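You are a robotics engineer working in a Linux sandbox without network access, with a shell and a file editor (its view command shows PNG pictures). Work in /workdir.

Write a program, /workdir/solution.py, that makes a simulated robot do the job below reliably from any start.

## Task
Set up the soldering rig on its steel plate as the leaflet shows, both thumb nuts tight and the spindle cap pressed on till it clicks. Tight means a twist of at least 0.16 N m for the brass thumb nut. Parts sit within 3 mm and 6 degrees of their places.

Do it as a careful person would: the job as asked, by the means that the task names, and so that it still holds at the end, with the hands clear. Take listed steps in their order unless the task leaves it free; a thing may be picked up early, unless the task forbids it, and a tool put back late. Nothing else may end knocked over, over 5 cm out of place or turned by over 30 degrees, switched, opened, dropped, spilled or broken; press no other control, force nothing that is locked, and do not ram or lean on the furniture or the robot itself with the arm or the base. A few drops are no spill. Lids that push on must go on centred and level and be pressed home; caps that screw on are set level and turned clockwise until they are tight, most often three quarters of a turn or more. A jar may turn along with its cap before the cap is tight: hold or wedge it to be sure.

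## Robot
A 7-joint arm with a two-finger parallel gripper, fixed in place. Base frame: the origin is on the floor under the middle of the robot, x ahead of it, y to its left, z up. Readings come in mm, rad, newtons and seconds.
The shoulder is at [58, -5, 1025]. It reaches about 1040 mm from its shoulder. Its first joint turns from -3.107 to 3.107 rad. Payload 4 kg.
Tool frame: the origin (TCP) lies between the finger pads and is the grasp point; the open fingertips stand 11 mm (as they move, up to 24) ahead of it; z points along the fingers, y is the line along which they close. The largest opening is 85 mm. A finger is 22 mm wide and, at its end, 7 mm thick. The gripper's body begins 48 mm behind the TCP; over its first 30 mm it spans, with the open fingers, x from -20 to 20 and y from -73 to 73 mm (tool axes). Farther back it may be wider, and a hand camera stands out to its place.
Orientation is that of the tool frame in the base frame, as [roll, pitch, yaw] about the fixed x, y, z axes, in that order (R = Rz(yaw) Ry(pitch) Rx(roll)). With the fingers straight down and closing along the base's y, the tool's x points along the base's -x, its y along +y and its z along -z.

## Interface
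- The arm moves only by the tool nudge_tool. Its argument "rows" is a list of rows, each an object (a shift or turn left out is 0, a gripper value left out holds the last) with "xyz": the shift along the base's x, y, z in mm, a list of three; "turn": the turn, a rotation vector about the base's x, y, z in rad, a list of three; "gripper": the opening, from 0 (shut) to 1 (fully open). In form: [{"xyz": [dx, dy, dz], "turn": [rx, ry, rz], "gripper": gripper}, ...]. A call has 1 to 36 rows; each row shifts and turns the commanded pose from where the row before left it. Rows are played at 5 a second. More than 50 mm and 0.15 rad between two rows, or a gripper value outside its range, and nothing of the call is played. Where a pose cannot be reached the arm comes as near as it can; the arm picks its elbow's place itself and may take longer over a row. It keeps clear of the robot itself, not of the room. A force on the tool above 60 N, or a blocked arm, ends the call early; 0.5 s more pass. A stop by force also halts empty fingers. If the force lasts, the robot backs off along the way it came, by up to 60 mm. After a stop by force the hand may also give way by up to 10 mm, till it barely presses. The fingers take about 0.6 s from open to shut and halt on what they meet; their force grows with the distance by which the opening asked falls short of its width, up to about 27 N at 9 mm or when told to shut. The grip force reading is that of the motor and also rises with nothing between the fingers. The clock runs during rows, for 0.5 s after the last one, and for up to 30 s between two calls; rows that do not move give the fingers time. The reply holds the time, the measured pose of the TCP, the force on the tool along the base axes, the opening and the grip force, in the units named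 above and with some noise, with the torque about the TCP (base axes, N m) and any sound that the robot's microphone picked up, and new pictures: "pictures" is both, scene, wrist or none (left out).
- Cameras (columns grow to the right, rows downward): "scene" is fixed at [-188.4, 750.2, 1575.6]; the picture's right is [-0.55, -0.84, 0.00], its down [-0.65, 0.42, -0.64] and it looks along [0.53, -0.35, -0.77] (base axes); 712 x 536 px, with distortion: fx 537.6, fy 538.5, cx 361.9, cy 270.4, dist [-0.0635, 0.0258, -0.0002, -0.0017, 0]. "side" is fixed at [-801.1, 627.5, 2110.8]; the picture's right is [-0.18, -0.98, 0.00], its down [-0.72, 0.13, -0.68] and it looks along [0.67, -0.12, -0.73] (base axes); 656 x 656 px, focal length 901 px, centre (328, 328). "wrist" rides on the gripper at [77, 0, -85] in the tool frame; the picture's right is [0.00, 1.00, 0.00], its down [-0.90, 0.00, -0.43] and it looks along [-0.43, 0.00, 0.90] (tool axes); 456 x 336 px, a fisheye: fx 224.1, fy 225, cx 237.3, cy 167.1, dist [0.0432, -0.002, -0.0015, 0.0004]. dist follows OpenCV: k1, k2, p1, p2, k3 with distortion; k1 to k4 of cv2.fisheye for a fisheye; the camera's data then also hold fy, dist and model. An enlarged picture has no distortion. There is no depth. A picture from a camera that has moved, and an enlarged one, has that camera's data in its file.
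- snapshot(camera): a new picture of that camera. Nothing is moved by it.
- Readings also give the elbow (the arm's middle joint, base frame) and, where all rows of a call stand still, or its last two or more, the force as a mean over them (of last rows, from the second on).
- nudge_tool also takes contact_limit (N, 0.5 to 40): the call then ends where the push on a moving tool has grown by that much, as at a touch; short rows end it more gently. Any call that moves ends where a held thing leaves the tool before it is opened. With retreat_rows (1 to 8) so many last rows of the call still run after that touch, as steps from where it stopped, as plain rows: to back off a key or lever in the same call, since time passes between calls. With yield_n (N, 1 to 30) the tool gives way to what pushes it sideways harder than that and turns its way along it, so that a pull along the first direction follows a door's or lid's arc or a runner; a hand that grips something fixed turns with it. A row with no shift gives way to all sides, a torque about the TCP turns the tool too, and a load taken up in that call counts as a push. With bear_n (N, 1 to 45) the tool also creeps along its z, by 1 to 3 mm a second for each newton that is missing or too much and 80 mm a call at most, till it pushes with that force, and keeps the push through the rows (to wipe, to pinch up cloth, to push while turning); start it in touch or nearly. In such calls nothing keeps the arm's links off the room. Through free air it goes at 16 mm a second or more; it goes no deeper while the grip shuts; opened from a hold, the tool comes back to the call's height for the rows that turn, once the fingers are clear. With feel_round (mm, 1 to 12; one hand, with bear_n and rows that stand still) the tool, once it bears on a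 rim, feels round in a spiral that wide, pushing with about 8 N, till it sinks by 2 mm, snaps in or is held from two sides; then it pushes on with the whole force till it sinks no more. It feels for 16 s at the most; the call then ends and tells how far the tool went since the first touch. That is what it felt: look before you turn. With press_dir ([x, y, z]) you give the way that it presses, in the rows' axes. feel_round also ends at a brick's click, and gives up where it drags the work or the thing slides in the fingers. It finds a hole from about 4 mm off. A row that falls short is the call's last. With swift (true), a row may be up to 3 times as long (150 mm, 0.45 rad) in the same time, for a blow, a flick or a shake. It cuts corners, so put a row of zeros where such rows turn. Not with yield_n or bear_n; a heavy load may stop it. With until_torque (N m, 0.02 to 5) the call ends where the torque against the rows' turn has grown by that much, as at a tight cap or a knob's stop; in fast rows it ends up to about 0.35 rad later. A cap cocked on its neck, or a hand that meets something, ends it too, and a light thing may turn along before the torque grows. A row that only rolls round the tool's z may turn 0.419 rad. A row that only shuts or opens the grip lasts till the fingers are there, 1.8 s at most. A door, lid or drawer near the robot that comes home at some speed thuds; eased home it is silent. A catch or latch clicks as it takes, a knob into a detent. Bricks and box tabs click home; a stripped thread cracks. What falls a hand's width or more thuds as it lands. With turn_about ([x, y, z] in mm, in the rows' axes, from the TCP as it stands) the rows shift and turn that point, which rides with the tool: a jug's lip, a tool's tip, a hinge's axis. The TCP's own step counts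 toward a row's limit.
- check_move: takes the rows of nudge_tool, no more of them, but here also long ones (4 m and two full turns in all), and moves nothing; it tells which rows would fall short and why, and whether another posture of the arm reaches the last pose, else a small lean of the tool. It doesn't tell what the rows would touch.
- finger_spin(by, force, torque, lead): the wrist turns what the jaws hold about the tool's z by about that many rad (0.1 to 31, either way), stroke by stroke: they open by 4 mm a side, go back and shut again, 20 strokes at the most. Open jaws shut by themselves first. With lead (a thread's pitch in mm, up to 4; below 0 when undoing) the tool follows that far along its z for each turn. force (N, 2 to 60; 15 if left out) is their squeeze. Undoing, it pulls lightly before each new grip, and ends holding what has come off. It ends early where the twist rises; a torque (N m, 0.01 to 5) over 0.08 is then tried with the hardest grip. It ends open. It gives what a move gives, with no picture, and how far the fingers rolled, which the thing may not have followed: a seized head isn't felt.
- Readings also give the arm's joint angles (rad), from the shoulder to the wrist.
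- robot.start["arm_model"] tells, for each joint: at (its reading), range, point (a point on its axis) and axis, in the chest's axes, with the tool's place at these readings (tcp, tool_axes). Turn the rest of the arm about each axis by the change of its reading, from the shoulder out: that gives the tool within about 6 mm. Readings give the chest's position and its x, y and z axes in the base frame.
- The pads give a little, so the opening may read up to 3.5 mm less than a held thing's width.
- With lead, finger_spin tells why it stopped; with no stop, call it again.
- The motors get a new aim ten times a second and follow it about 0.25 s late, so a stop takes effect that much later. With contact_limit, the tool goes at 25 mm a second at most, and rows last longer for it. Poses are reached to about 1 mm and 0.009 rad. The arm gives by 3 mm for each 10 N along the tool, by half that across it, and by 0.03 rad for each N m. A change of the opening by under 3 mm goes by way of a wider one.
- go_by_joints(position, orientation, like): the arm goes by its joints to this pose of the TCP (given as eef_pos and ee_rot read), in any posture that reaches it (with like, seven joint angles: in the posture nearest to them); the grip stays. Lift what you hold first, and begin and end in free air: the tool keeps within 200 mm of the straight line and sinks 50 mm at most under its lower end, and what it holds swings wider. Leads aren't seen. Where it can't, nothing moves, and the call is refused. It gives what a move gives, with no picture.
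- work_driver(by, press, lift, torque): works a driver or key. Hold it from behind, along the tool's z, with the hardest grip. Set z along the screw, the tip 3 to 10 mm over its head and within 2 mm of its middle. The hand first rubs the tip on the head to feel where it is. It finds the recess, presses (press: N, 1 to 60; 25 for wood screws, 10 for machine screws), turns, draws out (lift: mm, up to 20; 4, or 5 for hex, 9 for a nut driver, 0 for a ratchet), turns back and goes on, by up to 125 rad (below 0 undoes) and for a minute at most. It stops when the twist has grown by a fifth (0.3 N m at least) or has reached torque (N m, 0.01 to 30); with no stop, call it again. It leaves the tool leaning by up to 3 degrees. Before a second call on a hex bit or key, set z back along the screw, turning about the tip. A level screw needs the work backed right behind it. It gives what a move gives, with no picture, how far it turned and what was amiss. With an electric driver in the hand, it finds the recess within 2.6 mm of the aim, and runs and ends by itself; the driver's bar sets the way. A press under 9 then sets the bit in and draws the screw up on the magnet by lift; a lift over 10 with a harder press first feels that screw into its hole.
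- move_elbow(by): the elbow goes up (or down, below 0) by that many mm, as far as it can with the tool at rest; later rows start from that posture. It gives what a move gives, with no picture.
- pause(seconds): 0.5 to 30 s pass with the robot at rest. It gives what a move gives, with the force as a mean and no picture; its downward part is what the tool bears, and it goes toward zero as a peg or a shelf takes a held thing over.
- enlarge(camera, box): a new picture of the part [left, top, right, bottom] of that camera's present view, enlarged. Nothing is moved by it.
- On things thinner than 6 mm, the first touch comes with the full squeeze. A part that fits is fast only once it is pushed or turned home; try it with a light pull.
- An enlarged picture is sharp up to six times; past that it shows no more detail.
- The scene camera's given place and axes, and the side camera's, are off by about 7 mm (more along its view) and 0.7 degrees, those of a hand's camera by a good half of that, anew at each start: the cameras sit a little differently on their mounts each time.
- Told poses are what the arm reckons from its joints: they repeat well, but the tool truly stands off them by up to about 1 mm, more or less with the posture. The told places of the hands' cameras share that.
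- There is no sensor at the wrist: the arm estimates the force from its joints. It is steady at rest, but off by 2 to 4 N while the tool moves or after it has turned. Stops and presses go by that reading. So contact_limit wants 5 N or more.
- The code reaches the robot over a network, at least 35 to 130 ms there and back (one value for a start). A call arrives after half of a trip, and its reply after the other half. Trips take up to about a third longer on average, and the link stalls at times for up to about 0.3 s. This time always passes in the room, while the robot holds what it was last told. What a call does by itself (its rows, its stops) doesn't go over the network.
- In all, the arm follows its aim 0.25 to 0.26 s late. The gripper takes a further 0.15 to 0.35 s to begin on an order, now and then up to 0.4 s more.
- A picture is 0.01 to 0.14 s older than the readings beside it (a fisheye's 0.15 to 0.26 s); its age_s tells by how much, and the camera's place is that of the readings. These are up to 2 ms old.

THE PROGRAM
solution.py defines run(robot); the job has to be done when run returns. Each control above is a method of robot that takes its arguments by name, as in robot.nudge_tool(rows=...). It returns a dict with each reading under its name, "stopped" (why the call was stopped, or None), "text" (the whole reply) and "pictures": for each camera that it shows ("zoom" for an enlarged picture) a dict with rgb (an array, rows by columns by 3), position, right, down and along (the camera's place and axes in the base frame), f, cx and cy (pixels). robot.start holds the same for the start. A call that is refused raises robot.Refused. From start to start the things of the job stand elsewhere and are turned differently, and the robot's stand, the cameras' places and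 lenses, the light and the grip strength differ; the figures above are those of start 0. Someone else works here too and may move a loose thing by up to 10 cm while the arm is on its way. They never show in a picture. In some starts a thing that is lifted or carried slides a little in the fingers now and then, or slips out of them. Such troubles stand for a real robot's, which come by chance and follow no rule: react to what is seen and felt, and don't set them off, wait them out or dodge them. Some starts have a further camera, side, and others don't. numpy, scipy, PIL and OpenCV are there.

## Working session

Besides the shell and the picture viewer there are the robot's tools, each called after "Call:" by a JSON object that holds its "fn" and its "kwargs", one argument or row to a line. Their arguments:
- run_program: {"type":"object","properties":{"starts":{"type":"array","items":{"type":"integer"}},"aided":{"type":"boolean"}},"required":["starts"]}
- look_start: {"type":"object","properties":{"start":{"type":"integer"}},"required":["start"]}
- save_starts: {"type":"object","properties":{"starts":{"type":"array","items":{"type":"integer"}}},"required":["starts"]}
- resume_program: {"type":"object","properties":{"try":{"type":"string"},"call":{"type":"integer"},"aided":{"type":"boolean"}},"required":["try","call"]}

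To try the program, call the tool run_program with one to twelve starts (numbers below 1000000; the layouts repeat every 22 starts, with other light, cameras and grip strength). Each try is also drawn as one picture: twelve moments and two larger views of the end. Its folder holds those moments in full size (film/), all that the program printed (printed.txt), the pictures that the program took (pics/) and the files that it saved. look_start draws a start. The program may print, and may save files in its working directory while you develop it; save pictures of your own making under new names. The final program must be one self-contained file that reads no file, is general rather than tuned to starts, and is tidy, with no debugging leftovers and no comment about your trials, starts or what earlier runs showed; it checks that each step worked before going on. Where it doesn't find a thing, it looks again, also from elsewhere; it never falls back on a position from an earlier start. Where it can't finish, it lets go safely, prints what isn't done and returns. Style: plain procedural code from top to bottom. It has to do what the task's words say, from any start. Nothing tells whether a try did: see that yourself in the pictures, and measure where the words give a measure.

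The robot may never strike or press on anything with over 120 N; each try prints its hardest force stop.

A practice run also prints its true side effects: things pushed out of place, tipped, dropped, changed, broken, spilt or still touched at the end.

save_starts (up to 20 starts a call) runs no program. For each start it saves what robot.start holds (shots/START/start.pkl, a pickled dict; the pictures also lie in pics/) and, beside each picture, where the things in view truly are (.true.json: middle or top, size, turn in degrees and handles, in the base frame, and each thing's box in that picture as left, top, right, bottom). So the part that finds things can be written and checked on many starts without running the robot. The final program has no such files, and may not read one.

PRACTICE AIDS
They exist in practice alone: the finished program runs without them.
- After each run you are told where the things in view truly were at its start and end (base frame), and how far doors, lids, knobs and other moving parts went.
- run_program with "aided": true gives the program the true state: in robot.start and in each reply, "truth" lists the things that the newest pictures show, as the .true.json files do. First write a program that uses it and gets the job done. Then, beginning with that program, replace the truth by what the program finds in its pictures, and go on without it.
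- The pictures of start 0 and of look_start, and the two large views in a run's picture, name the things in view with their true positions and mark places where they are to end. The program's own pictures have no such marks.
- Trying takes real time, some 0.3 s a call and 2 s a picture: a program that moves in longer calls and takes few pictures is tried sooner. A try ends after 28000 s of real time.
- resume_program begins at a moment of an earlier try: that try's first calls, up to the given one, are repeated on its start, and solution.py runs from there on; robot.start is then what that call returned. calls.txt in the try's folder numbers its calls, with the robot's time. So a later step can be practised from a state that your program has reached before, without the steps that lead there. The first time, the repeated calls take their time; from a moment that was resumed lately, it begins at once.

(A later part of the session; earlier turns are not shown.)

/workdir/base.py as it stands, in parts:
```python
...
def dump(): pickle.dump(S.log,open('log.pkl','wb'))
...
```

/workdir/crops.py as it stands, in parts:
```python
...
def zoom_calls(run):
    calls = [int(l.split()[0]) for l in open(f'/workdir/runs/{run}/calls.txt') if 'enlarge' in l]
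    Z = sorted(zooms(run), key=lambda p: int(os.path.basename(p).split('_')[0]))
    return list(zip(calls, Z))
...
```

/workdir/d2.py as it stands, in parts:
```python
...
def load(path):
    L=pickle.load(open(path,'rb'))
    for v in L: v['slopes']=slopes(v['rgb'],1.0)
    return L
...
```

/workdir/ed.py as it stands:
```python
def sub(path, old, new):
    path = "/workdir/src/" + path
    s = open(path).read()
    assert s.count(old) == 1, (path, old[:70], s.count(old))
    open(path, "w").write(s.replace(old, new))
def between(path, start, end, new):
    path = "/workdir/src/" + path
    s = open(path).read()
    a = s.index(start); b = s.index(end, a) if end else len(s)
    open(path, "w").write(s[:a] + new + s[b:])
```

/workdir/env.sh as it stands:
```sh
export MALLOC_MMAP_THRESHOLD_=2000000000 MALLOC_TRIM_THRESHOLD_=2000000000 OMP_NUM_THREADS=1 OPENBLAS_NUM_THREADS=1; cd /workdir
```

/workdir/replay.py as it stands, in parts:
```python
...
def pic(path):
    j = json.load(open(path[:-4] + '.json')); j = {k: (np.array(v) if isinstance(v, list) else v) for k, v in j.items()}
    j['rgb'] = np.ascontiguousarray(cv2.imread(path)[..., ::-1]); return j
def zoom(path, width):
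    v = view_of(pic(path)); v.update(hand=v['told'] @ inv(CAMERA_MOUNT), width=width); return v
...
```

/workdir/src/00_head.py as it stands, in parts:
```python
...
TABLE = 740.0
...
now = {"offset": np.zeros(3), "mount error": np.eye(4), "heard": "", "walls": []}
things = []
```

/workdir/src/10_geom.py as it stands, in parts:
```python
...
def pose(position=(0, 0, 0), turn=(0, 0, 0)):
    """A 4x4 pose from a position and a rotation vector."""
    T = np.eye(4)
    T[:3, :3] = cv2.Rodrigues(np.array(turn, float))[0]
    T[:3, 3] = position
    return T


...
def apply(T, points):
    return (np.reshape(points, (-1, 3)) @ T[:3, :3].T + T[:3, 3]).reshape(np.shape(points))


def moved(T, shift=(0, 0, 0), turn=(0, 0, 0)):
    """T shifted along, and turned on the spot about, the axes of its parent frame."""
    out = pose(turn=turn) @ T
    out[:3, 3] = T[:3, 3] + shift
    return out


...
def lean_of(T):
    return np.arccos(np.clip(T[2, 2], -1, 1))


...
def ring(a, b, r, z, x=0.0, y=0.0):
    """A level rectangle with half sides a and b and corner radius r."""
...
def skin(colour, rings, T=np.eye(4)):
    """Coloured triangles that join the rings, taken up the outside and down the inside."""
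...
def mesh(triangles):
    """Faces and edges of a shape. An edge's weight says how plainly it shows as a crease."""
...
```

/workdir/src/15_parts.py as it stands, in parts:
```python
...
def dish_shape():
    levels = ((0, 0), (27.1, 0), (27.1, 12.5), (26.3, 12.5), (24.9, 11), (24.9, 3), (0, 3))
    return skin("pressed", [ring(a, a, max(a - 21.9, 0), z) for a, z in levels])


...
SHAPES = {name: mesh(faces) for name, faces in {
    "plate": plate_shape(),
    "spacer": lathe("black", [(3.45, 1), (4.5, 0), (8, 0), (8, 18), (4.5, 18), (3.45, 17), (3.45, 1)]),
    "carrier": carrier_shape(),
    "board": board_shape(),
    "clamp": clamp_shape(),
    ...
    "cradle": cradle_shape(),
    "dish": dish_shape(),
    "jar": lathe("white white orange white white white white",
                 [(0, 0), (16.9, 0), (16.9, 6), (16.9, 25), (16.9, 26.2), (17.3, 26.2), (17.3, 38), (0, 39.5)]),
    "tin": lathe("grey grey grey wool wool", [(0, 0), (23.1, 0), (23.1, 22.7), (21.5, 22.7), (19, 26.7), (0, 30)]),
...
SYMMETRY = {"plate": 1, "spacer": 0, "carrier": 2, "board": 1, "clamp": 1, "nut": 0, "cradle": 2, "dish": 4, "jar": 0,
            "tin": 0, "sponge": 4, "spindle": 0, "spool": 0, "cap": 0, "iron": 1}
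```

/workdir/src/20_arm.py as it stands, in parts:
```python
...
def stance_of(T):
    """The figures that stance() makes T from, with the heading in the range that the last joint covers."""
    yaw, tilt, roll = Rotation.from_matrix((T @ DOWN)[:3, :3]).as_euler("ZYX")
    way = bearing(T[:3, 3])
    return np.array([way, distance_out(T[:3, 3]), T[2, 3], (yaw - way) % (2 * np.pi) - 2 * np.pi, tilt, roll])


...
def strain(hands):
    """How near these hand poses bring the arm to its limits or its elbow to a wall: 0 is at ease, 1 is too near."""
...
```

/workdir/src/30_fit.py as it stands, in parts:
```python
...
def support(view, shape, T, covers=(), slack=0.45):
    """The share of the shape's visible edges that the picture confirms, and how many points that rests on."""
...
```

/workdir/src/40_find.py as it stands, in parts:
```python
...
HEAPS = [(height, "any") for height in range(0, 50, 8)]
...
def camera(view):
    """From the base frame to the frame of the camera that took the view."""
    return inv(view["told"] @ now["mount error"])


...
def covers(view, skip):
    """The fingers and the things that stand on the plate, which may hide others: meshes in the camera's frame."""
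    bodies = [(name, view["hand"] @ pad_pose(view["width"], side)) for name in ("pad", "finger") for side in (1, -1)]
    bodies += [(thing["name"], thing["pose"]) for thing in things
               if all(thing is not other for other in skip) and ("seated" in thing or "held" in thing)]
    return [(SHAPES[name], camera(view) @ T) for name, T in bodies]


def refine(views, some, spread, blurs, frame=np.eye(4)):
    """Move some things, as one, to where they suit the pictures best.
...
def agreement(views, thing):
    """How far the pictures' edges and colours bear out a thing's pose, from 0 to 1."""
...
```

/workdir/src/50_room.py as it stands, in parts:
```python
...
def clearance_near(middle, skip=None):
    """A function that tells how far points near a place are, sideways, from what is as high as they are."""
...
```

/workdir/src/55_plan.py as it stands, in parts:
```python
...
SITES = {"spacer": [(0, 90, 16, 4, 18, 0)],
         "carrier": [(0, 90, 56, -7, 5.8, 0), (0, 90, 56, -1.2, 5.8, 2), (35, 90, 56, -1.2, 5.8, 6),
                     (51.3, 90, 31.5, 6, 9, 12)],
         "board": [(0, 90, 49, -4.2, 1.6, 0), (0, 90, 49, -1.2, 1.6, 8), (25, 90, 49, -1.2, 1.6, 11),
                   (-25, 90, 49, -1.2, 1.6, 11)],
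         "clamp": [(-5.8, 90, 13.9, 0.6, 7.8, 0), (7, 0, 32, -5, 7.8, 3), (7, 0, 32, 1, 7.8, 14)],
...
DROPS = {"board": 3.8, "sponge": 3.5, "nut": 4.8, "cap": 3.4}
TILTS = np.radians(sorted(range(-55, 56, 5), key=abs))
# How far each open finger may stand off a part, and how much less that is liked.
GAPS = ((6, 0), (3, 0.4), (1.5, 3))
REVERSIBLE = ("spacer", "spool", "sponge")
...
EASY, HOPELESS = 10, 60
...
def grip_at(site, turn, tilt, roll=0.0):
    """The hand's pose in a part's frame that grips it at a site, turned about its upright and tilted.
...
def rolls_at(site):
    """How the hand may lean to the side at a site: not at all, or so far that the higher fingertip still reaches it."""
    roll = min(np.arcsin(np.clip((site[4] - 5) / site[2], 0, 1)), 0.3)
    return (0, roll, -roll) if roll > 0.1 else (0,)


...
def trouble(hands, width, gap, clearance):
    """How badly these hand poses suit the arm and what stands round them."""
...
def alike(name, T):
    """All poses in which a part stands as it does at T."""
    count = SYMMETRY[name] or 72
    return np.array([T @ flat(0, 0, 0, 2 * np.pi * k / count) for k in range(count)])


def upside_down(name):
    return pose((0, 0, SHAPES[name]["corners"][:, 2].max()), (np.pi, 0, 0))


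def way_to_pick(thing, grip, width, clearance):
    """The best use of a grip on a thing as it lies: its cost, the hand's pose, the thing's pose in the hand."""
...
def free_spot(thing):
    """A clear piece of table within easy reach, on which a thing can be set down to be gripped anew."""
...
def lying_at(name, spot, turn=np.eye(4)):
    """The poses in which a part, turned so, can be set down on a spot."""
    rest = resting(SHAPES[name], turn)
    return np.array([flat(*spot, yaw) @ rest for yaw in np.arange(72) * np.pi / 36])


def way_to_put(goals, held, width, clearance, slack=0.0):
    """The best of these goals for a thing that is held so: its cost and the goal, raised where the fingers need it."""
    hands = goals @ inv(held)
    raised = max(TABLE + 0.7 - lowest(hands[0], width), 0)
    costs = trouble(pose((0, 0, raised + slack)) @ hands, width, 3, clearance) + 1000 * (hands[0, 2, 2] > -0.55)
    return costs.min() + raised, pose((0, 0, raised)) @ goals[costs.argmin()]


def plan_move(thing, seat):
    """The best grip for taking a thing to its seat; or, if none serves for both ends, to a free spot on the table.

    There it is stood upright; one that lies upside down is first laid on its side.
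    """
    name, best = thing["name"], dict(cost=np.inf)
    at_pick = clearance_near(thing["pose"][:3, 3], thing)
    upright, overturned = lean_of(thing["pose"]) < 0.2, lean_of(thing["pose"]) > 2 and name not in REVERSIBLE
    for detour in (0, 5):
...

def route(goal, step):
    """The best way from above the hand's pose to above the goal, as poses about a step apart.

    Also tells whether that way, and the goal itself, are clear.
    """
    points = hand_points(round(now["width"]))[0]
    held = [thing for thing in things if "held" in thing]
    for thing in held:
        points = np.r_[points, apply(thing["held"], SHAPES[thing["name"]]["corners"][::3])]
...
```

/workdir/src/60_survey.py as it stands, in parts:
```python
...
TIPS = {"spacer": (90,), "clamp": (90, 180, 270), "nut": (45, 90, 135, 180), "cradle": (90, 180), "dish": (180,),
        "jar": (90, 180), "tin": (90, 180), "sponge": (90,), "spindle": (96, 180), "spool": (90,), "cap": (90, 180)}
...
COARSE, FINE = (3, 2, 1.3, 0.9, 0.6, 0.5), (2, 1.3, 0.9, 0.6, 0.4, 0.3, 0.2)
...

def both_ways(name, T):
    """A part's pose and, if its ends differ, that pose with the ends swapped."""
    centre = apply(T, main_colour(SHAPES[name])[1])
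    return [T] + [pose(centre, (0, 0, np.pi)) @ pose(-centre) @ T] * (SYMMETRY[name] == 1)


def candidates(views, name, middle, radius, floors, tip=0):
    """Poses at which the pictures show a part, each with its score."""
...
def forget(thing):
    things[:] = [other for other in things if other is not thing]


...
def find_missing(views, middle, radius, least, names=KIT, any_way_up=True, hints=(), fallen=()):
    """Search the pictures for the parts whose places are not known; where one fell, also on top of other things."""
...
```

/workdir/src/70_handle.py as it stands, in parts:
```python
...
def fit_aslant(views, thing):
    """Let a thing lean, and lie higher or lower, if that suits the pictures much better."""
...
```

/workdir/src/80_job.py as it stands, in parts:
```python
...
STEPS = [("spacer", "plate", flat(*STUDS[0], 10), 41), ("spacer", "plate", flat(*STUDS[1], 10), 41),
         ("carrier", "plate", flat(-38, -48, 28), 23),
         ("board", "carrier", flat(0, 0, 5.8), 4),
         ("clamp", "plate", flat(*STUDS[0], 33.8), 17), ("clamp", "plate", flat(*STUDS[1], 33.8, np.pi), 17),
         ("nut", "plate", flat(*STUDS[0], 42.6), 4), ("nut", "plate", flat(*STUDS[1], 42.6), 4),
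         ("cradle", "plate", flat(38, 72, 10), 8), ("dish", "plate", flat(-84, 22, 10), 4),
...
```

```bash
cd /workdir; . ./env.sh; sed -n '/DROPPED dish/,/sponge cost/p' runs/031_start34/printed.txt | grep -v "STATE\|   +" | cut -c1-170 | head -60; echo ======; sed -n '/DROPPED spindle/,$p' runs/031_start46/printed.txt | grep -v "STATE\|   +" | cut -c1-170 | head -70
```

```text
[482]   DROPPED dish 12 [360.9  413.06 838.29] 71.2
[485]   LOST 0.0 [358.07 409.9  857.44]
[510] look round 0.51
[510]   aslant 0.05 0.05 [ 0.48 -2.5  -5.02] [-8.45 -4.42  0.57]
[510]   aslant 0.12 0.14 [-0.11 -0.07  3.26] [1.05 0.99 0.44]
[510]   aslant 0.04 0.04 [-2.74  4.71  1.08] [15.32 -1.86 -4.02]
[510]   aslant 0.01 0.02 [-0.75 -1.06 -3.81] [-9.25  8.89 -0.01]
[510]   aslant 0.14 0.14 [-0.04  0.01 -0.35] [0.11 0.4  0.01]
[510]   aslant 0.09 0.11 [-3.03  1.66  2.18] [ 2.2  -9.59  0.99]
[510]   aslant 0.04 0.04 [-0.12  0.   -0.22] [-0.01 -0.93  0.17]
[510] found dish [346.72 461.9  748.18] 0.0 0.12 0.12 TRUE d=[-2.7 -5.9 26.6] tilt=49/0
[510] check dish [346.72 461.9  748.18] 0.12 835.0
[516]   aslant 0.04 0.06 [ 4.39 -1.7   3.76] [-0.67 -9.47 -4.7 ]
[516]   two views [-0.   -0.    2.46] [ 1.29 -2.07  0.11] z 8.29 0.06
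[516]   near view [ 1.1  -1.71  0.11] 0.03 [0.21 0.42] TRUE d=[-3.8 -4.2 26.5] tilt=49/0
[517]   aslant 0.05 0.05 [ 0.44  1.03 -2.11] [ 3.69 -5.09  0.14]
[517]   aslant 0.01 0.01 [1.64 0.45 1.49] [-4.36  1.72 -1.71]
[517]   aslant 0.0 0.0 [ 0.69 -3.75  1.97] [11.73  4.27  3.45]
[517]   aslant 0.08 0.46 [-6.07 -3.17 15.  ] [24.74 -5.43  3.34]
[517]   aslant 0.0 0.0 [-0.02 -0.04 -0.02] [ 0.13  0.15 -0.48]
[517]   aslant 0.01 0.01 [ 0.23 -0.37 -1.67] [ 3.16 -2.29  0.34]
[517] found dish [341.71 453.18 783.97] 130.98 0.46 0.23 TRUE d=[-0.9 -0.7  1.1] tilt=49/131
[517] check dish [341.71 453.18 783.97] 0.23 853.02
[524]   aslant 0.45 0.45 [-0. -0. -0.] [-0.  0.  0.]
[524]   two views [-0.    0.05 -0.12] [-0.3  -0.3  -0.09] z 43.88 0.42
[524]   near view [-0.23 -0.27 -0.04] 0.38 [0.75 0.45] TRUE d=[-0.7 -0.3  1.2] tilt=49/132
[525]   aslant 0.03 0.05 [-2.84  2.34  5.38] [-0.2  -2.26  5.  ]
[525]   aslant 0.01 0.01 [ 0.13  1.46 -2.27] [ 4.47 -2.82  2.93]
[525]   aslant 0.06 0.06 [ 0.07  0.07 -0.08] [ 2.69 -1.96 -0.67]
[525]   aslant 0.08 0.15 [-1.21 -5.27  1.21] [17.02 -9.78  3.98]
[525]   aslant 0.0 0.01 [4.14 0.5  2.11] [-15.2   16.61   5.79]
[525]   aslant 0.01 0.01 [ -0.22   0.63 -16.21] [10.54  6.57 -1.6 ]
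[525] found dish [341.48 452.91 783.93] 131.5 0.53 0.27 TRUE d=[-0.7 -0.3  1.2] tilt=49/132
[525] dish cost 8.67 False gap 6 pick [-201.2     2.52  -10.85] place [-266.97   45.      0.  ]
[532]   aslant 0.41 0.41 [-0.   -0.   -0.01] [-0. -0.  0.]
[532]   two views [ 0.38 -0.04 -0.01] [-0.18  0.07 -0.84] z 43.09 0.36
[532]   near view [-0.43  0.07 -1.06] 0.41 [0.72 0.64] TRUE d=[-0.2 -0.5  2.3] tilt=49/131
[534]   down [-0.06  0.06 -0.34  0.05  0.01 -0.18] [ 0.9  0.2 -1.2]
[535]   gripped 54.5 54.2 [ 0.1   0.17 -0.36  0.04  0.07  0.1 ] [ 0.8  0.8 -0.7]
[538]   as gripped 0.0 TRUE d=[ 0.  -1.   1.2] tilt=49/131
[538]   up or down 0.79 0.5 [-0.5  -0.37 -3.49]
[538]   in hand [-0.41 -0.01 -0.05] -0.47 0.79 TRUE d=[ 0.4 -0.7  1.2] tilt=49/132
[542]   as gripped 0.0 TRUE d=[-0.9  0.1  1.5] tilt=91/90
[542]   up or down 0.61 0.52 [ 0.19 -0.28 -1.81]
[542]   turned 0.61 TRUE d=[-1.4  0.4  1.2] tilt=91/87
[542]   in hand [ 0.12 -0.07  0.11] 2.18 0.61 TRUE d=[-1.3  0.4  1. ] tilt=91/87
[546] dish cost 51.0 False gap 6 pick [-262.9  -35.    -0. ] place [-260.74   55.      0.  ]
[552]   route cost 151 False False
[558]   aslant 0.24 0.24 [-0.  0. -0.] [-0.  0.  0.]
[558]   two views [-0.22 -0.21 -1.36] [-0.48  1.43 -0.31] z 26.79 0.22
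[558]   near view [-0.71  1.92 -0.6 ] 0.24 [0.56 0.57] TRUE d=[-0.1 -1.6  0.5] tilt=90/90
[560]   down [-0.14 -0.14 -0.69  0.13 -0.02  0.05] [ 2.6  0.2 -1.2]
[561]   gripped 54.0 54.2 [-0.08  0.08 -0.49  0.13 -0.02  0.05] [ 3.   0.4 -1. ]
[564]   as gripped 0.0 TRUE d=[-0.8 -1.4  0.9] tilt=90/90
[564]   up or down 0.49 0.26 [-0.06  0.14 -6.63]
[564]   turned 0.38 TRUE d=[-1.7 -0.4  1.4] tilt=90/86
[564]   in hand [-0.29  0.03 -0.19] 0.65 0.49 TRUE d=[-0.6 -1.5  0.5] tilt=90/89
[564]   route cost 156 False True
[569]   as gripped 0.0 TRUE d=[-0.6 -0.6  1.3] tilt=179/0
[569]   up or down 0.41 0.4 [ 0.58 -0.45 -1.45]
======
[610]   DROPPED spindle 7 [435.26 470.72 831.74] 36.82
[613]   LOST 0.0 [435.21 471.23 842.85]
[638] look round 0.62
[638]   aslant 0.03 0.04 [-1.07  0.09 -1.22] [-4.1   4.27 -0.  ]
[638]   aslant 0.05 0.08 [ 4.9  -2.67  2.29] [-8.13 -1.15 -0.  ]
[638]   aslant 0.06 0.07 [ 0.6  -0.78 -0.91] [-2.4 -1.8  0. ]
[638]   aslant 0.04 0.09 [ 4.42 -3.29  3.01] [-2.74 -7.14 -0.  ]
[638]   aslant 0.03 0.09 [-1.02 -8.44  1.9 ] [ -1.74 -12.89   0.  ]
[638]   aslant 0.05 0.14 [ 2.4   3.36 -0.21] [ 13.02 -10.33  -0.  ]
[638]   aslant 0.04 0.05 [-2.18 -1.91 -5.21] [-10.27  -7.85  -0.  ]
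[638]   aslant 0.14 0.14 [ 0.24  0.07 -0.79] [-1.09  0.65 -0.  ]
[638]   aslant 0.06 0.06 [ 0.71 -0.17 -2.9 ] [-0.29  5.11  0.  ]
[638]   aslant 0.05 0.12 [  9.92 -10.82  -0.99] [  5.1  -10.44   0.  ]
[638]   aslant 0.09 0.07 [-0.83 -1.66 -6.47] [ 1.71 -4.78 -0.  ]
[638]   aslant 0.05 0.07 [-3.93  2.69 -4.82] [ 4.15 -2.63  0.  ]
[638]   aslant 0.12 0.12 [-1.87  0.64  6.3 ] [-5.25 -0.8  -0.  ]
[638] found spindle [397.89 478.94 743.1 ] 7.65 0.09 0.08 TRUE d=[ -8.6  10.8 -22.7] tilt=96/8
[638] check spindle [397.89 478.94 743.1 ] 0.08 841.6
[644]   aslant 0.01 0.0 [ 6.03 -8.09 11.34] [-8.52 -0.83  0.  ]
[644]   two views [14.06  5.36 -0.65] [ 5.79  2.   -9.71] z -6.61 0.01
[644]   near view [ 5.42  1.4  -9.72] 0.01 [0.12 0.76] TRUE d=[-16.5  15.6 -12.7] tilt=96/11
[645]   aslant 0.0 0.0 [-0.4  -1.68  0.86] [ 5.76 -9.05  0.  ]
[645]   aslant 0.03 0.05 [-1.71  5.06 -5.29] [ 4.11 -0.75 -0.  ]
[645]   aslant 0.0 0.0 [-4.74 -3.54 -1.41] [-1.26  2.34 -0.  ]
[645]   aslant 0.0 0.0 [ 0.92 -2.89  4.51] [ 5.58  2.98 -0.  ]
[645]   aslant 0.04 0.07 [ 6.23  6.98 -6.07] [14.16  7.2   0.  ]
[645]   aslant 0.0 0.0 [ 0.62 -0.37  1.63] [  5.94 -10.72   0.  ]
[645]   aslant 0.29 0.31 [ 0.04 -0.04  0.02] [ 1.12 -1.42  0.  ]
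[645]   aslant 0.09 0.3 [ 7.9  -8.96  7.84] [ 5.64 10.71  0.  ]
[645]   aslant 0.05 0.09 [ 8.48 -8.78 -9.26] [-8.92 -2.52 -0.  ]
[645]   aslant 0.0 0.0 [ 0.2  -1.74  2.57] [-0.37  1.12 -0.  ]
[645]   aslant 0.07 0.04 [ -2.66   3.66 -10.67] [ -7.88 -11.18   0.  ]
[645]   aslant 0.0 0.0 [0.15 0.89 0.79] [-0.54  0.64 -0.  ]
[645] found spindle [370.68 510.56 743.86] 95.69 0.3 0.1 TRUE d=[-2.3  0.5  5.8] tilt=96/96
[645] check spindle [370.68 510.56 743.86] 0.1 835.0
[651]   aslant 0.41 0.41 [-0.02  0.01  0.16] [-0.29  0.3   0.  ]
[651]   two views [-8.53 10.62  1.91] [-0.75  0.14  2.37] z 6.24 0.44
[651]   near view [-0.86  0.05  2.39] 0.35 [0.64 0.74] TRUE d=[-1.6  0.2  3.8] tilt=96/96
[652]   aslant 0.0 0.0 [-2.77 -1.94 -3.17] [ -4.53 -14.97   0.  ]
[652]   aslant 0.0 0.0 [-0.96  0.16 -1.12] [-0.75 -2.23  0.  ]
[652]   aslant 0.0 0.03 [  0.14 -10.42 -12.21] [ 10.08 -24.99   0.  ]
[652]   aslant 0.01 0.01 [-1.78  8.06  5.31] [-7.77 -7.66 -0.  ]
[652]   aslant 0.02 0.03 [ 5.85  5.39 -9.1 ] [  3.93 -15.34  -0.  ]
[652]   aslant 0.02 0.02 [ 0.72 -3.13 -2.25] [-6.93  3.17  0.  ]
[652]   aslant 0.35 0.35 [ 0.15  0.1  -0.49] [ 0.51 -0.73  0.  ]
[652]   aslant 0.07 0.1 [ 0.83 -0.45 -5.46] [ 5.09 -6.53 -0.  ]
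[652]   aslant 0.05 0.12 [10.04 -4.28 -7.43] [-9.25  9.98 -0.  ]
[652]   aslant 0.01 0.0 [-1.73 -0.91 -2.02] [-6.7   2.73  0.  ]
[652]   aslant 0.0 0.0 [0. 0. 0.] [0. 0. 0.]
[652]   aslant 0.0 0.0 [0. 0. 0.] [0. 0. 0.]
[652] found spindle [369.82 510.61 746.25] 96.5 0.4 0.13 TRUE d=[-1.6  0.2  3.8] tilt=96/96
[652] spindle cost 17.12 True gap 6 pick [-101.55   56.5     0.14] place [-100.89  -40.     -0.04]
[659]   aslant 0.21 0.21 [0.   0.01 0.  ] [ 0.13 -0.18 -0.  ]
[659]   two views [16.45  1.65 -2.81] [-1.55  0.3   0.69] z 6.94 0.12
[659]   near view [-1.75  0.45  0.69] 0.24 [0.53 0.74] TRUE d=[ 1.3 -1.3  9.6] tilt=96/111
[659] spindle cost 48.6 True gap 6 pick [-103.16   55.76   -0.92] place [-14.64 -54.97  -0.01]
[666]   aslant 0.42 0.22 [ 1.   -0.99  1.12] [9.53 9.61 0.  ]
[666]   two views [-13.63  -6.24   1.24] [-0.59  0.56 -0.56] z 6.38 0.29
[666]   near view [-0.64  0.68 -0.74] 0.44 [0.72 0.72] TRUE d=[ 0.8 -0.9  4. ] tilt=96/97
[666] spindle cost 19.12 True gap 6 pick [-102.21   51.86    0.02] place [-96.04 -45.    -0.05]
[673]   aslant 0.41 0.41 [-0.  0. -0.] [-0.02  0.01  0.  ]
[673]   two views [-3.87  3.35  0.62] [-0.16  0.02 -0.87] z 5.33 0.32
[673]   near view [-0.12 -0.03 -0.9 ] 0.42 [0.7  0.74] TRUE d=[ 0.9 -0.9  4.6] tilt=96/96
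[673] spindle cost 18.53 True gap 6 pick [-102.09   56.29    0.02] place [-100.96  -40.     -0.04]
[680]   aslant 0.19 0.2 [ 0.03 -0.04  0.12] [-0.15  0.02 -0.  ]
[680]   two views [ 4.52 16.19  2.12] [ 0.79 -0.9   1.54] z 6.84 0.11
[680]   near view [ 0.8  -0.92  1.56] 0.24 [0.53 0.74] TRUE d=[ 1.2 -1.1  9.5] tilt=96/111
[680] spindle cost 48.74 True gap 6 pick [-100.92   55.52    2.55] place [-14.64 -54.97  -0.01]
[687]   aslant 0.2 0.2 [ 0.06 -0.01  0.15] [ 0.07  0.01 -0.  ]
[687]   two views [-0.13 -1.58 -0.06] [ 0.14  0.07 -0.42] z 6.44 0.11
```

```bash
cd /workdir; nproc; for r in runs/033_*; do echo $r $(stat -c %y $r/pics/000_scene.png | cut -c12-19) $(stat -c %y $r/calls.txt | cut -c12-19) $(stat -c %y $r/film.png | cut -c12-19); done; sed -n '/^def play_of/,/^def collar/p' src/60_survey.py; sed -n '/^def inspect/,/^def check/p' src/70_handle.py; cat ed.py
```

```text
2
runs/033_start110 00:00:00 00:00:00 00:00:00
runs/033_start111 00:00:00 00:00:00 00:00:00
runs/033_start113 00:00:00 00:00:00 00:00:00
runs/033_start114 00:00:00 00:00:00 00:00:00
runs/033_start116 00:00:00 00:00:00 00:00:00
runs/033_start117 00:00:00 00:00:00 00:00:00
runs/033_start120 00:00:00 00:00:00 00:00:00
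runs/033_start20 00:00:00 00:00:00 00:00:00
runs/033_start21 00:00:00 00:00:00 00:00:00
def play_of(thing, shift):
    """How far a loose thing's pose may be off: one that stands upright stays so, and at its height."""
    if lean_of(thing["pose"]) > 0.05:
        return shift, shift, 3, 0.3, 0.3, 0.2
    return shift, shift, 0.5, 0, 0, 0.1 * (SYMMETRY[thing["name"]] > 0)


def collar_at_rear(views, iron):
def inspect(robot, thing, hover):
    """Look closely at a thing from two sides, ending above it. Tells whether it lies as it was thought to."""
    name, before, views = thing["name"], thing["pose"], []
    for goal in (beside(hover), hover):
        arrived = travel(robot, goal)
        views.append(look_at(robot, thing, 14))
    refine(views, [thing], play_of(thing, 3), (4, 3) + FINE)
    if thing["disturbed"]:
        fit_aslant(views, thing)
    say("  two views", six(thing["pose"] @ inv(before))[3:], (thing["pose"] - before)[:3, 3], "z", thing["pose"][2, 3] - TABLE, agreement(views[:1], thing)) #D
    refine(views[1:], [thing], play_of(thing, 1) * np.array([1, 1, 0.1, 0.2, 0.2, 1]), FINE[2:])
    if not SYMMETRY[name]:
        thing["pose"] = moved(before, (thing["pose"] - before)[:3, 3], np.cross(before[:3, 2], thing["pose"][:3, 2]))
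    score = score_of(views[1:], thing)
    say("  near view", (thing["pose"] - before)[:3, 3], score, np.array(thing["why"]), true_error(thing)); show(views[1], [thing], "pick_" + thing["name"]) #D
    unsure = "checked" not in thing and (lean_of(thing["pose"]) > 0.2 or thing["disturbed"] and score < 0.3)
    thing["checked"] = True
    if unsure or score < (0.3 if name in SMALL else PLAUSIBLE):
        forget(thing)
        views[1] = look_at(robot, thing, 45)
        thing["score"] = 1.2 * score_of(views, thing)
        find_missing(views, before[:3, 3], 50, 0.1, [name], hints=[thing] * int(score > 0.1),
                     fallen={name: middle_of(thing)} if thing["disturbed"] else {})
        if things[-1] is not thing:
            if things[-1]["name"] == name and overlap(things[-1], thing):
                things[-1].update(checked=True, blocked=thing["blocked"])
            else:
                now["refuted"].append(thing)
            return False
    return arrived and close_to(before, thing["pose"], 5, 0.06)


def check(robot, thing):
def sub(path, old, new):
    path = "/workdir/src/" + path
    s = open(path).read()
    assert s.count(old) == 1, (path, old[:70], s.count(old))
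    open(path, "w").write(s.replace(old, new))
def between(path, start, end, new):
    path = "/workdir/src/" + path
    s = open(path).read()
    a = s.index(start); b = s.index(end, a) if end else len(s)
    open(path, "w").write(s[:a] + new + s[b:])
```

```bash
cd /workdir; . ./env.sh; cat > e70.py <<'EOF'
from ed import *
between('55_plan.py', 'def plan_move(', 'def route(', '''def on_its_side(name, spot, held, width, clearance):
    """The poses in which a thing that is held so can be laid on its side, with room for the hand to stand it up."""
    closing, along = held[1:3, :3]
    axis = closing * -np.sign(np.cross(closing, along)[2])
    goals = lying_at(name, spot, pose(turn=np.pi / 2 * axis))
    leaning_hand = moved(inv(held), turn=(np.arccos(-along[2]) - np.pi / 4) * axis)
    costs = trouble(pose((0, 0, 8)) @ goals @ leaning_hand, width, 3, clearance)
    return goals[costs < costs.min() + 2]


def plan_move(thing, seat):
    """The best grip for taking a thing to its seat; or, if none serves for both ends, to a free spot on the table.

    There it is stood upright; one that lies upside down, or where the hand cannot lean, is first laid on its side.
    """
    name, lean, best = thing["name"], lean_of(thing["pose"]), dict(cost=np.inf)
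    at_pick = clearance_near(thing["pose"][:3, 3], thing)
    overturned, toppled = lean > 2 and name not in REVERSIBLE, abs(np.sin(lean)) > 0.7 and name in TIPS
    for detour in (0, 5, 20)[:2 + toppled]:
        if best["cost"] < (HOPELESS if name == "board" or "set aside" in thing and not toppled else detour):
            break
        spot = free_spot(thing) if detour else seat[:3, 3]
        goals = lying_at(name, spot) if detour else alike(name, moved(seat, (0, 0, DROPS.get(name, 0))))
        at_goal = clearance_near(spot, thing)
        dislike_of_tilt = 0.3
        if name == "nut" and not detour:
            dislike_of_tilt = 20 if strain(goals @ grip_at(SITES[name][0], 0, 0)).min() < 1 or lean > 0.2 else 1
        leaning = detour and SYMMETRY[name] and lean < 0.05
        grips = [(site, turn, roll) for site in SITES[name] for turn in ((0, np.pi) if SYMMETRY[name] else (0,))
                 for roll in (rolls_at(site) if leaning else (0,))]
        for tilt, (site, turn, roll) in itertools.product(SIDE_TILTS if detour == 20 else TILTS, grips):
            cost = detour + site[5] + 3 * min(tilt ** 2, 1) + (tilt != 0) * dislike_of_tilt + 2 * (roll != 0)
            if cost >= best["cost"]:
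                continue
            pick = way_to_pick(thing, grip_at(site, turn, tilt, roll), site[2], at_pick)
            if cost + pick["cost"] < best["cost"]:
                if detour == 20 or detour and overturned:
                    goals = on_its_side(name, spot, pick["held"], site[2], at_goal)
                more, goal = way_to_put(goals, pick["held"], site[2], at_goal)
                if cost + pick["cost"] + more < best["cost"]:
                    best = dict(pick, cost=cost + pick["cost"] + more, goal=goal, direct=not detour)
    return best


''')
sub('55_plan.py', '''TILTS = np.radians(sorted(range(-55, 56, 5), key=abs))
''', '''TILTS = np.radians(sorted(range(-55, 56, 5), key=abs))
SIDE_TILTS = np.radians([way * tilt for tilt in range(60, 131, 10) for way in (1, -1)])
''')
sub('60_survey.py', '''    """How far a loose thing's pose may be off: one that stands upright stays so, and at its height."""
    if lean_of(thing["pose"]) > 0.05:
        return shift, shift, 3, 0.3, 0.3, 0.2
    return shift, shift, 0.5, 0, 0, 0.1 * (SYMMETRY[thing["name"]] > 0)
''', '''    """How far a loose thing's pose may be off: one that stands upright or was seen closely keeps its lean."""
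    if lean_of(thing["pose"]) <= 0.05:
        return shift, shift, 0.5, 0, 0, 0.1 * (SYMMETRY[thing["name"]] > 0)
    return (shift, shift, 1, 0.02, 0.02, 0.1) if "checked" in thing else (shift, shift, 3, 0.3, 0.3, 0.2)
''')
EOF
python3 e70.py; cat > d62.py <<'EOF'
from replay import *
n_,t_=pickle.load(open('/tmp/s20b.pkl','rb')); now.clear(); now.update(n_); things[:]=t_
c=things[-1]; seat=things[0]['pose']@STEPS[8][2]
for k in range(3):
    t=time.time(); p=plan_move(c,seat)
    print(round(p['cost'],1), p['direct'], p['width'], p['gap'], 'pick', np.degrees(stance_of(p['hand'])[3:]), p['hand'][:3,3], 'place', np.degrees(stance_of(p['goal']@inv(p['held']))[3:]), p['goal'][:3,3], np.degrees(lean_of(p['goal'])), round(time.time()-t,1))
    if p['direct']: break
    c['pose']=moved(p['goal'], (0,0,TABLE-apply(p['goal'],SHAPES['cradle']['corners'])[:,2].min())); c['set aside']=True
EOF
python3 d62.py; cat crops.py | head -20
```

```text
31.9 False 80 6 pick [-309.98   -8.97    0.02] [629.63 426.41 755.75] place [-280.88  -10.      0.  ] [479.7  291.33 754.  ] 90.0 1.9
15.7 True 6.1 6 pick [-282.88   45.      0.  ] [496.5  336.13 765.  ] place [ -9.39 -45.     0.  ] [498.56 530.58 749.23] 0.00010619104680647616 1.0
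from replay import *
import os
def zoom_calls(run):
    calls = [int(l.split()[0]) for l in open(f'/workdir/runs/{run}/calls.txt') if 'enlarge' in l]
    Z = sorted(zooms(run), key=lambda p: int(os.path.basename(p).split('_')[0]))
    return list(zip(calls, Z))
def crop(run, spot, first, n=1, half=75, size=300):
    out = []
    for call, p in zoom_calls(run):
        if call < first: continue
        j = json.load(open(p[:-4] + '.json'))
        R = np.c_[j['right'], j['down'], j['along']]; q = (np.array(spot) - j['position']) @ R
        u = j['f'] * q[:2] / q[2] + [j['cx'], j['cy']]
        im = cv2.imread(p); h, w = im.shape[:2]
        r = half * j['f'] / q[2]
        if q[2] > 0 and .6 * r < u[0] < w - .6 * r and .6 * r < u[1] < h - .6 * r:
            M = np.array([[size / 2 / r, 0, size / 2 - u[0] * size / 2 / r], [0, size / 2 / r, size / 2 - u[1] * size / 2 / r]])
            t = cv2.convertScaleAbs(cv2.warpAffine(im, M, (size, size)), alpha=1.25); cv2.putText(t, f'{run[-2:]} {call}', (4, 16), 0, .55, (0, 0, 255), 2); out.append(t)
            if len(out) == n: break
    return out + [np.zeros((size, size, 3), 'u1')] * (n - len(out))
```

```bash
cd /workdir; . ./env.sh; python3 - <<'EOF'
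from ed import *
sub('55_plan.py', '''        if best["cost"] < (HOPELESS if name == "board" or "set aside" in thing and not toppled else detour):
''', '''        last_resort = name == "board" or "set aside" in thing and not (toppled and detour == 5)
        if best["cost"] < (HOPELESS if last_resort else detour):
''')
EOF
sed -n '/\[569\]/,/sponge cost/p' runs/031_start34/printed.txt | grep -v "   +" | cut -c1-150 | head -40
cat > d63.py <<'EOF'
from replay import *
from crops import zoom_calls
d2.say = lambda *a: None
def both(V, T):
    out=[]
    for P in (T, T @ upside_down('dish')):
        t=dict(name='dish', pose=P); refine(V,[t],(2,2,1,0.02,0.02,0.05),FINE)
        out.append(f"l{np.degrees(lean_of(P)):.0f} {agreement(V,t):.2f} {np.array(t['why'])}")
    return ' | '.join(out)
for run in sorted(glob.glob('runs/032_*'))[:7]:
    run=run[5:]
    try: c, n_, t_ = pickle.load(open(f'/workdir/runs/{run}/state_8.pkl', 'rb'))
    except Exception: continue
    now.clear(); now.update(n_); things[:] = t_
    dish=[t for t in things if t['name']=='dish'][0]
    ZC=zoom_calls(run)
    V=[zoom(p,66) for k,p in ZC if k>c][:2]
    S=[zoom(p,85) for k,p in ZC[:15]]
    print(run, 'close', both(V,dish['pose']), '  survey', both(S,dish['pose']), flush=True)
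EOF
python3 d63.py
```

```text
[569]   as gripped 0.0 TRUE d=[-0.6 -0.6  1.3] tilt=179/0
[569]   up or down 0.41 0.4 [ 0.58 -0.45 -1.45]
[569]   turned 0.46 TRUE d=[-1.2 -0.1  3.5] tilt=179/4
[569]   in hand [-0.19  0.01 -0.23] 0.09 0.41 TRUE d=[-0.7 -0.6  1.2] tilt=179/1
[573] dish cost 0.0 True gap 6 pick [-169.83    0.      0.  ] place [-187.02    0.      0.  ]
[580]   aslant 0.22 0.23 [-0.15 -0.16 -0.21] [-0.41  0.96 -0.11]
[580]   two views [-0.    0.    0.14] [ 0.09  0.32 -0.9 ] z -0.9 0.18
[580]   near view [ 0.12  0.34 -0.9 ] 0.22 [0.51 0.72] TRUE d=[-0.1 -0.1  0.7] tilt=180/0
[582]   down [ 0.09 -0.07  0.15  0.21  0.34  0.08] [-1.3  1.5  1.6]
[583]   gripped 54.0 54.2 [-0.51 -0.48 -0.05  0.32  0.34  0.2 ] [-0.8  2.5  2.1]
[586]   as gripped 0.0 TRUE d=[-0.9 -0.6  0.9] tilt=180/0
[586]   up or down 0.52 0.46 [-0.57 -0.66 -1.31]
[586]   turned 0.52 TRUE d=[-0.6 -0.2  0.5] tilt=180/1
[586]   in hand [-0.67  0.01 -0.23] -0.92 0.52 TRUE d=[-0.5 -0.1  0.7] tilt=180/1
[591]   as gripped 0.0 TRUE d=[-0.6 -0.8  0.7] tilt=179/0
[591]   up or down 0.58 0.49 [-0.64 -0.54 -1.2 ]
[591]   turned 0.42 TRUE d=[-1.6 -2.  -4.3] tilt=179/7
[591]   in hand [-0.67  0.08 -0.13] -0.77 0.58 TRUE d=[-0.6 -0.8  0.8] tilt=179/1
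[592]   rig [ 0.46  0.08 -0.09] [ 0.01 -0.02  0.04] 0.7 TRUE d=[-0.8 -0.8 -1. ] tilt=0/0
[594]   aim [ 0.72 -0.15  6.26] [-3.9  1.7  0.4]
[595]   lowered [-0.18 -0.05 -0.44] [ 2.2 -1.   2.6]
[598]   rig [ 0.09  0.24 -0.14] [-0.    0.03 -0.05] 0.66 TRUE d=[-0.9 -1.1 -0.9] tilt=0/0
[599]   up or down 0.58 0.4 [2.37 1.2  3.7 ]
[599]   placed [-0.17  0.12 -0.21] [-0.3   0.28  0.2 ] 0.24 [0.55 0.59] TRUE d=[-1.1 -0.6  0.5] tilt=180/0
[599]   aslant 0.24 0.18 [1.21 0.77 0.5 ] [-8.68  8.42 -0.21]
[599] STATE 9
[599] jar cost 0.43 True gap 6 pick [-69.34  -5.     0.  ] place [-272.63   -5.01   -0.01]
[603]   ELBOW 124.9 199.0
[604]   elbow now 153.82
[607]   ELBOW 134.02 179.94
[608]   elbow now 177.79
[610]   two views [-0. -0.  0.] [-0.09  0.06  0.89] z 0.4 0.3
[610]   near view [-0.19 -0.04  0.87] 0.36 [0.67 0.63] TRUE d=[-0.9 -0.8 -0.1] tilt=0/0
[612]   down [-0.07 -0.96  0.38  0.32 -0.1  -0.  ] [ 2.2 -1.3 -0.1]
[613]   gripped 33.6 34.6 [ 0.07 -0.97  0.27  0.32 -0.1  -0.  ] [ 2.3 -1.7 -0.1]
[616]   as gripped 0.0 TRUE d=[-0.2 -0.1 -0.2] tilt=0/0
[616]   up or down 0.69 0.65 [ 0.24 -0.29 -0.63]
[616]   in hand [-0.45  0.04  0.4 ] -0.35 0.69 TRUE d=[-0.5  0.1  0.2] tilt=0/0
[616]   route cost 114 True False
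[623]   as gripped 0.0 TRUE d=[-0.4 -0.6 -0.2] tilt=0/0
032_start68 close l0 0.37 [0.76 0.41] | l180 0.36 [0.75 0.42]   survey l0 0.30 [0.59 0.72] | l180 0.28 [0.57 0.71]
032_start71 close l0 0.34 [0.65 0.63] | l180 0.42 [0.72 0.65]   survey l0 0.22 [0.58 0.43] | l180 0.29 [0.69 0.39]
032_start74 close l0 0.38 [0.7  0.63] | l180 0.42 [0.73 0.64]   survey l0 0.22 [0.5  0.76] | l180 0.23 [0.51 0.77]
032_start75 close l0 0.32 [0.7  0.43] | l180 0.34 [0.71 0.46]   survey l0 0.25 [0.53 0.81] | l180 0.30 [0.58 0.82]
032_start79 close l0 0.43 [0.73 0.65] | l180 0.46 [0.75 0.67]   survey l0 0.35 [0.64 0.74] | l180 0.36 [0.66 0.7 ]
032_start80 close l0 0.32 [0.68 0.47] | l180 0.41 [0.76 0.5 ]   survey l0 0.25 [0.52 0.85] | l180 0.26 [0.53 0.84]
```

```bash
cd /workdir; . ./env.sh; cat > d64.py <<'EOF'
from replay import *
from crops import zoom_calls
d2.say = lambda *a: None
def both(V, T):
    out=[]
    for P in (T, T @ upside_down('dish')):
        t=dict(name='dish', pose=P); refine(V,[t],(2,2,1,0.02,0.02,0.05),FINE)
        out.append(f"l{np.degrees(lean_of(P)):.0f} {agreement(V,t):.2f} {np.array(t['why'])}")
    return ' | '.join(out)
run='031_start34'
c, n_, t_ = pickle.load(open(f'/workdir/runs/{run}/state_9.pkl', 'rb')); now.clear(); now.update(n_); things[:] = t_
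dish=[t for t in things if t['name']=='dish'][0]; forget(dish)
ZC=dict(zoom_calls(run)); print([k for k in ZC if 510<k<605])
print('seated, upside down', both([zoom(ZC[599],61)], dish['pose']))
print('seated, upside down', both([zoom(ZC[598],61)], dish['pose']))
ims=[]
for ks,w in (([k for k in ZC if 574<=k<=580],66), ([k for k in ZC if 518<=k<=524],0), ([k for k in ZC if 526<=k<=532],66)):
    V=[zoom(ZC[k],w) for k in ks]; ims+=[v['rgb'][...,::-1] for v in V]
    v=V[-1]; C=inv(camera(v)); ray=C[:3,:3]@np.r_[(np.array([228,228])-v['centre'])/v['f'],1]
    z=746 if ks[0]>570 else 778
    mid=C[:3,3]+ray*(z-C[2,3])/ray[2]
    F=candidates(V,'dish',mid,40,[(0,'ground')] if z<750 else HEAPS,180)
    b=max(F,key=lambda t:t['score']); print(ks, both(V,b['pose']), '||', both(V[1:],b['pose']))
cv2.imwrite('/tmp/m.png', np.hstack([cv2.resize(i,(320,320)) for i in ims]))
EOF
python3 d64.py
```

```text
[513, 516, 517, 521, 524, 525, 529, 532, 538, 542, 552, 558, 564, 569, 577, 580, 586, 591, 592, 598, 599]
seated, upside down l0 0.24 [0.56 0.59] | l180 0.50 [0.8  0.62]
seated, upside down l0 0.20 [0.5  0.67] | l180 0.46 [0.75 0.65]
[577, 580] l179 0.44 [0.74 0.66] | l1 0.22 [0.52 0.65] || l179 0.39 [0.67 0.73] | l1 0.23 [0.52 0.71]
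[521, 524] l131 0.45 [0.81 0.47] | l49 0.28 [0.63 0.49] || l131 0.38 [0.75 0.44] | l49 0.29 [0.65 0.47]
[529, 532] l164 0.08 [0.36 0.41] | l16 0.04 [0.25 0.43] || l164 0.11 [0.41 0.42] | l16 0.05 [0.29 0.43]
```

View /tmp/m.png

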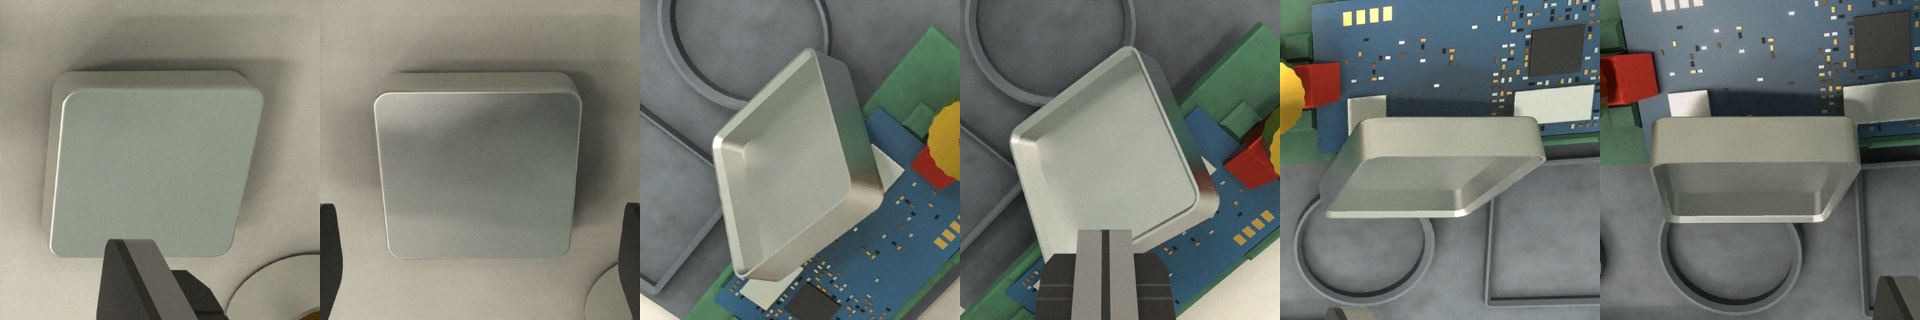

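```bash
cd /workdir; . ./env.sh; cat > d65.py <<'EOF'
from replay import *
from crops import zoom_calls
d2.say = lambda *a: None
H1=mesh(skin("pressed",[ring(a,a,max(a-21.9,0),z) for a,z in ((24.9,11),(24.9,3))]))
H2=mesh(skin("pressed",[ring(a,a,max(a-21.9,0),z) for a,z in ((24.9,3),(0,3))]))
def hol(V,T):
    t=dict(name='dish', pose=T); refine(V,[t],(2,2,1,0.02,0.02,0.05),FINE); T=t['pose']
    if lean_of(T)>np.pi/2: T=T@upside_down('dish')
    out=[]
    for H in (H1,H2):
        s=np.array([support(v,H,camera(v)@T,[(SHAPES['dish'],camera(v)@T)]+covers(v,[]),0.6) for v in V]); out.append(s[:,0]@s[:,1]/(s[:,1].sum()+10))
    return np.round(out,2)
for run in sorted(glob.glob('runs/032_*')):
    run=run[5:]
    try: c, n_, t_ = pickle.load(open(f'/workdir/runs/{run}/state_8.pkl', 'rb'))
    except Exception: continue
    now.clear(); now.update(n_); things[:] = t_
    dish=[t for t in things if t['name']=='dish'][0]
    ZC=zoom_calls(run)
    V=[zoom(p,66) for k,p in ZC if k>c][:2]
    S=[zoom(p,85) for k,p in ZC[:15]]
    F=dish['pose']@upside_down('dish')
    print(run, 'close', hol(V,F), hol(V[1:],F), '  survey', hol(S,F), flush=True)
run='031_start34'
c, n_, t_ = pickle.load(open(f'/workdir/runs/{run}/state_9.pkl', 'rb')); now.clear(); now.update(n_); things[:] = t_
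dish=[t for t in things if t['name']=='dish'][0]; forget(dish)
ZC=dict(zoom_calls(run))
for k in (598,599): print('seated, upside down', hol([zoom(ZC[k],61)], dish['pose']@upside_down('dish')))
for ks,w in (([577,580],66), ([521,524],0)):
    V=[zoom(ZC[k],w) for k in ks]
    v=V[-1]; C=inv(camera(v)); ray=C[:3,:3]@np.r_[(np.array([228,228])-v['centre'])/v['f'],1]
    z=746 if ks[0]>570 else 778
    mid=C[:3,3]+ray*(z-C[2,3])/ray[2]
    F=candidates(V,'dish',mid,40,[(0,'ground')] if z<750 else HEAPS,180)
    b=max(F,key=lambda t:t['score']); print(ks, hol(V,b['pose']), '||', hol(V[1:],b['pose']))
    if z>750: print('529', hol([zoom(ZC[k],66) for k in (529,532)], b['pose']))
EOF
python3 d65.py
```

```text
032_start68 close [0.65 0.64] [0.43 0.37]   survey [0.65 0.77]
032_start71 close [0.6  0.65] [0.51 0.66]   survey [0.56 0.6 ]
032_start74 close [0.69 0.61] [0.73 0.59]   survey [0.51 0.7 ]
032_start75 close [0.58 0.61] [0.64 0.63]   survey [0.41 0.66]
032_start79 close [0.73 0.63] [0.79 0.67]   survey [0.47 0.47]
032_start80 close [0.49 0.48] [0.5  0.35]   survey [0.64 0.6 ]
032_start83 close [0.41 0.41] [0.39 0.4 ]   survey [0.37 0.45]
032_start85 close [0.53 0.49] [0.53 0.44]   survey [0.57 0.64]
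seated, upside down [0.02 0.01]
seated, upside down [0.03 0.03]
[577, 580] [0.03 0.03] || [0.03 0.03]
[521, 524] [0.4 0.2] || [0.31 0.21]
529 [0.47 0.3 ]
```

```bash
cd /workdir; . ./env.sh; python3 - <<'EOF'
from ed import *
sub('15_parts.py', '''    "dish": dish_shape(),
''', '''    "dish": dish_shape(),
    "hollow": skin("pressed", [ring(24.9, 24.9, 3, z) for z in (11, 3)]),
''')
sub('60_survey.py', '''def both_ways(''', '''def mind_hollow(views, dish):
    """Turn a dish's pose over if the pictures show its hollow on the other side."""
    def shown(T):
        shares, counts = np.transpose([
            support(view, SHAPES["hollow"], camera(view) @ T, [(SHAPES["dish"], camera(view) @ T)], 0.6)
            for view in views])
        return shares @ counts / (counts.sum() + 10)

    other = dish["pose"] @ upside_down("dish")
    if shown(other) > shown(dish["pose"]) + 0.17:
        dish["pose"] = other


def both_ways(''')
sub('60_survey.py', '''                fit_aslant(views, thing)
            found.append(''', '''                fit_aslant(views, thing)
            if name == "dish":
                mind_hollow(views, thing)
            found.append(''')
EOF
sed -n '/^def candidates/,/^def middle_of/p' src/60_survey.py
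cat > d66.py <<'EOF'
from replay import *
from crops import zoom_calls
n_,t_=pickle.load(open('/tmp/s20b.pkl','rb'))
c=t_.pop(); n_['fallen']={'cradle': np.array([639.,396,810])}
n_['lens']=pic('/workdir/runs/033_start20/pics/000_wrist.png')
print({k:(v if k!='rgb' else v.shape) for k,v in n_['lens'].items()})
os.makedirs('/workdir/runs/my20',exist_ok=True)
pickle.dump((300,n_,t_),open('/workdir/runs/my20/state_7.pkl','wb'))
d2.say = lambda *a: None
run='031_start34'
c, n_, t_ = pickle.load(open(f'/workdir/runs/{run}/state_8.pkl', 'rb')); now.clear(); now.update(n_); things[:] = t_
forget([t for t in things if t['name']=='dish'][0]); ZC=dict(zoom_calls(run))
for ks,w,mid in (([521,524],0,[341,453,778.]),):
    V=[zoom(ZC[k],w) for k in ks]
    find_missing(V,np.array(mid),50,0.1,['dish'],fallen={'dish':np.array(mid)}); t=things[-1]; print(t['name'],np.degrees(lean_of(t['pose'])),t['score'])
EOF
python3 d66.py; printf "RESUME = ('my20', 7)\nLAST = 9\n" > /tmp/x_res.py; ./build.sh /tmp/x_res.py
```

```text
def candidates(views, name, middle, radius, floors, tip=0):
    """Poses at which the pictures show a part, each with its score."""
    small = np.ptp(SHAPES[name]["corners"], axis=0)[:2].max() < 35
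    found = []
    for T in guesses(views, name, turns_of(name, tip), middle, radius, floors, 6 if small and not tip else 3):
        for start in both_ways(name, T):
            thing = dict(name=name, pose=start)
            refine(views, [thing], play_of(thing, 3), (6, 4) * (name == "plate") + COARSE)
            if floors is HEAPS:
                fit_aslant(views, thing)
            if name == "dish":
                mind_hollow(views, thing)
            found.append(dict(thing, score=score_of(views, thing)))
    return found


def middle_of(thing):
{'position': array([ 380.4,   78.7, 1137.6]), 'right': array([-0.,  1.,  0.]), 'down': array([0.9 , 0.  , 0.43]), 'along': array([ 0.43,  0.01, -0.9 ]), 'f': 224.1, 'cx': 237.3, 'cy': 167.1, 'fy': 225.0, 'dist': array([ 0.04, -0.  , -0.  ,  0.  ]), 'model': 'fisheye', 'age_s': 0.176, 'rgb': (336, 456, 3)}
board 0.00500269249188726 0.11529136837768342
1953 solution.py
```

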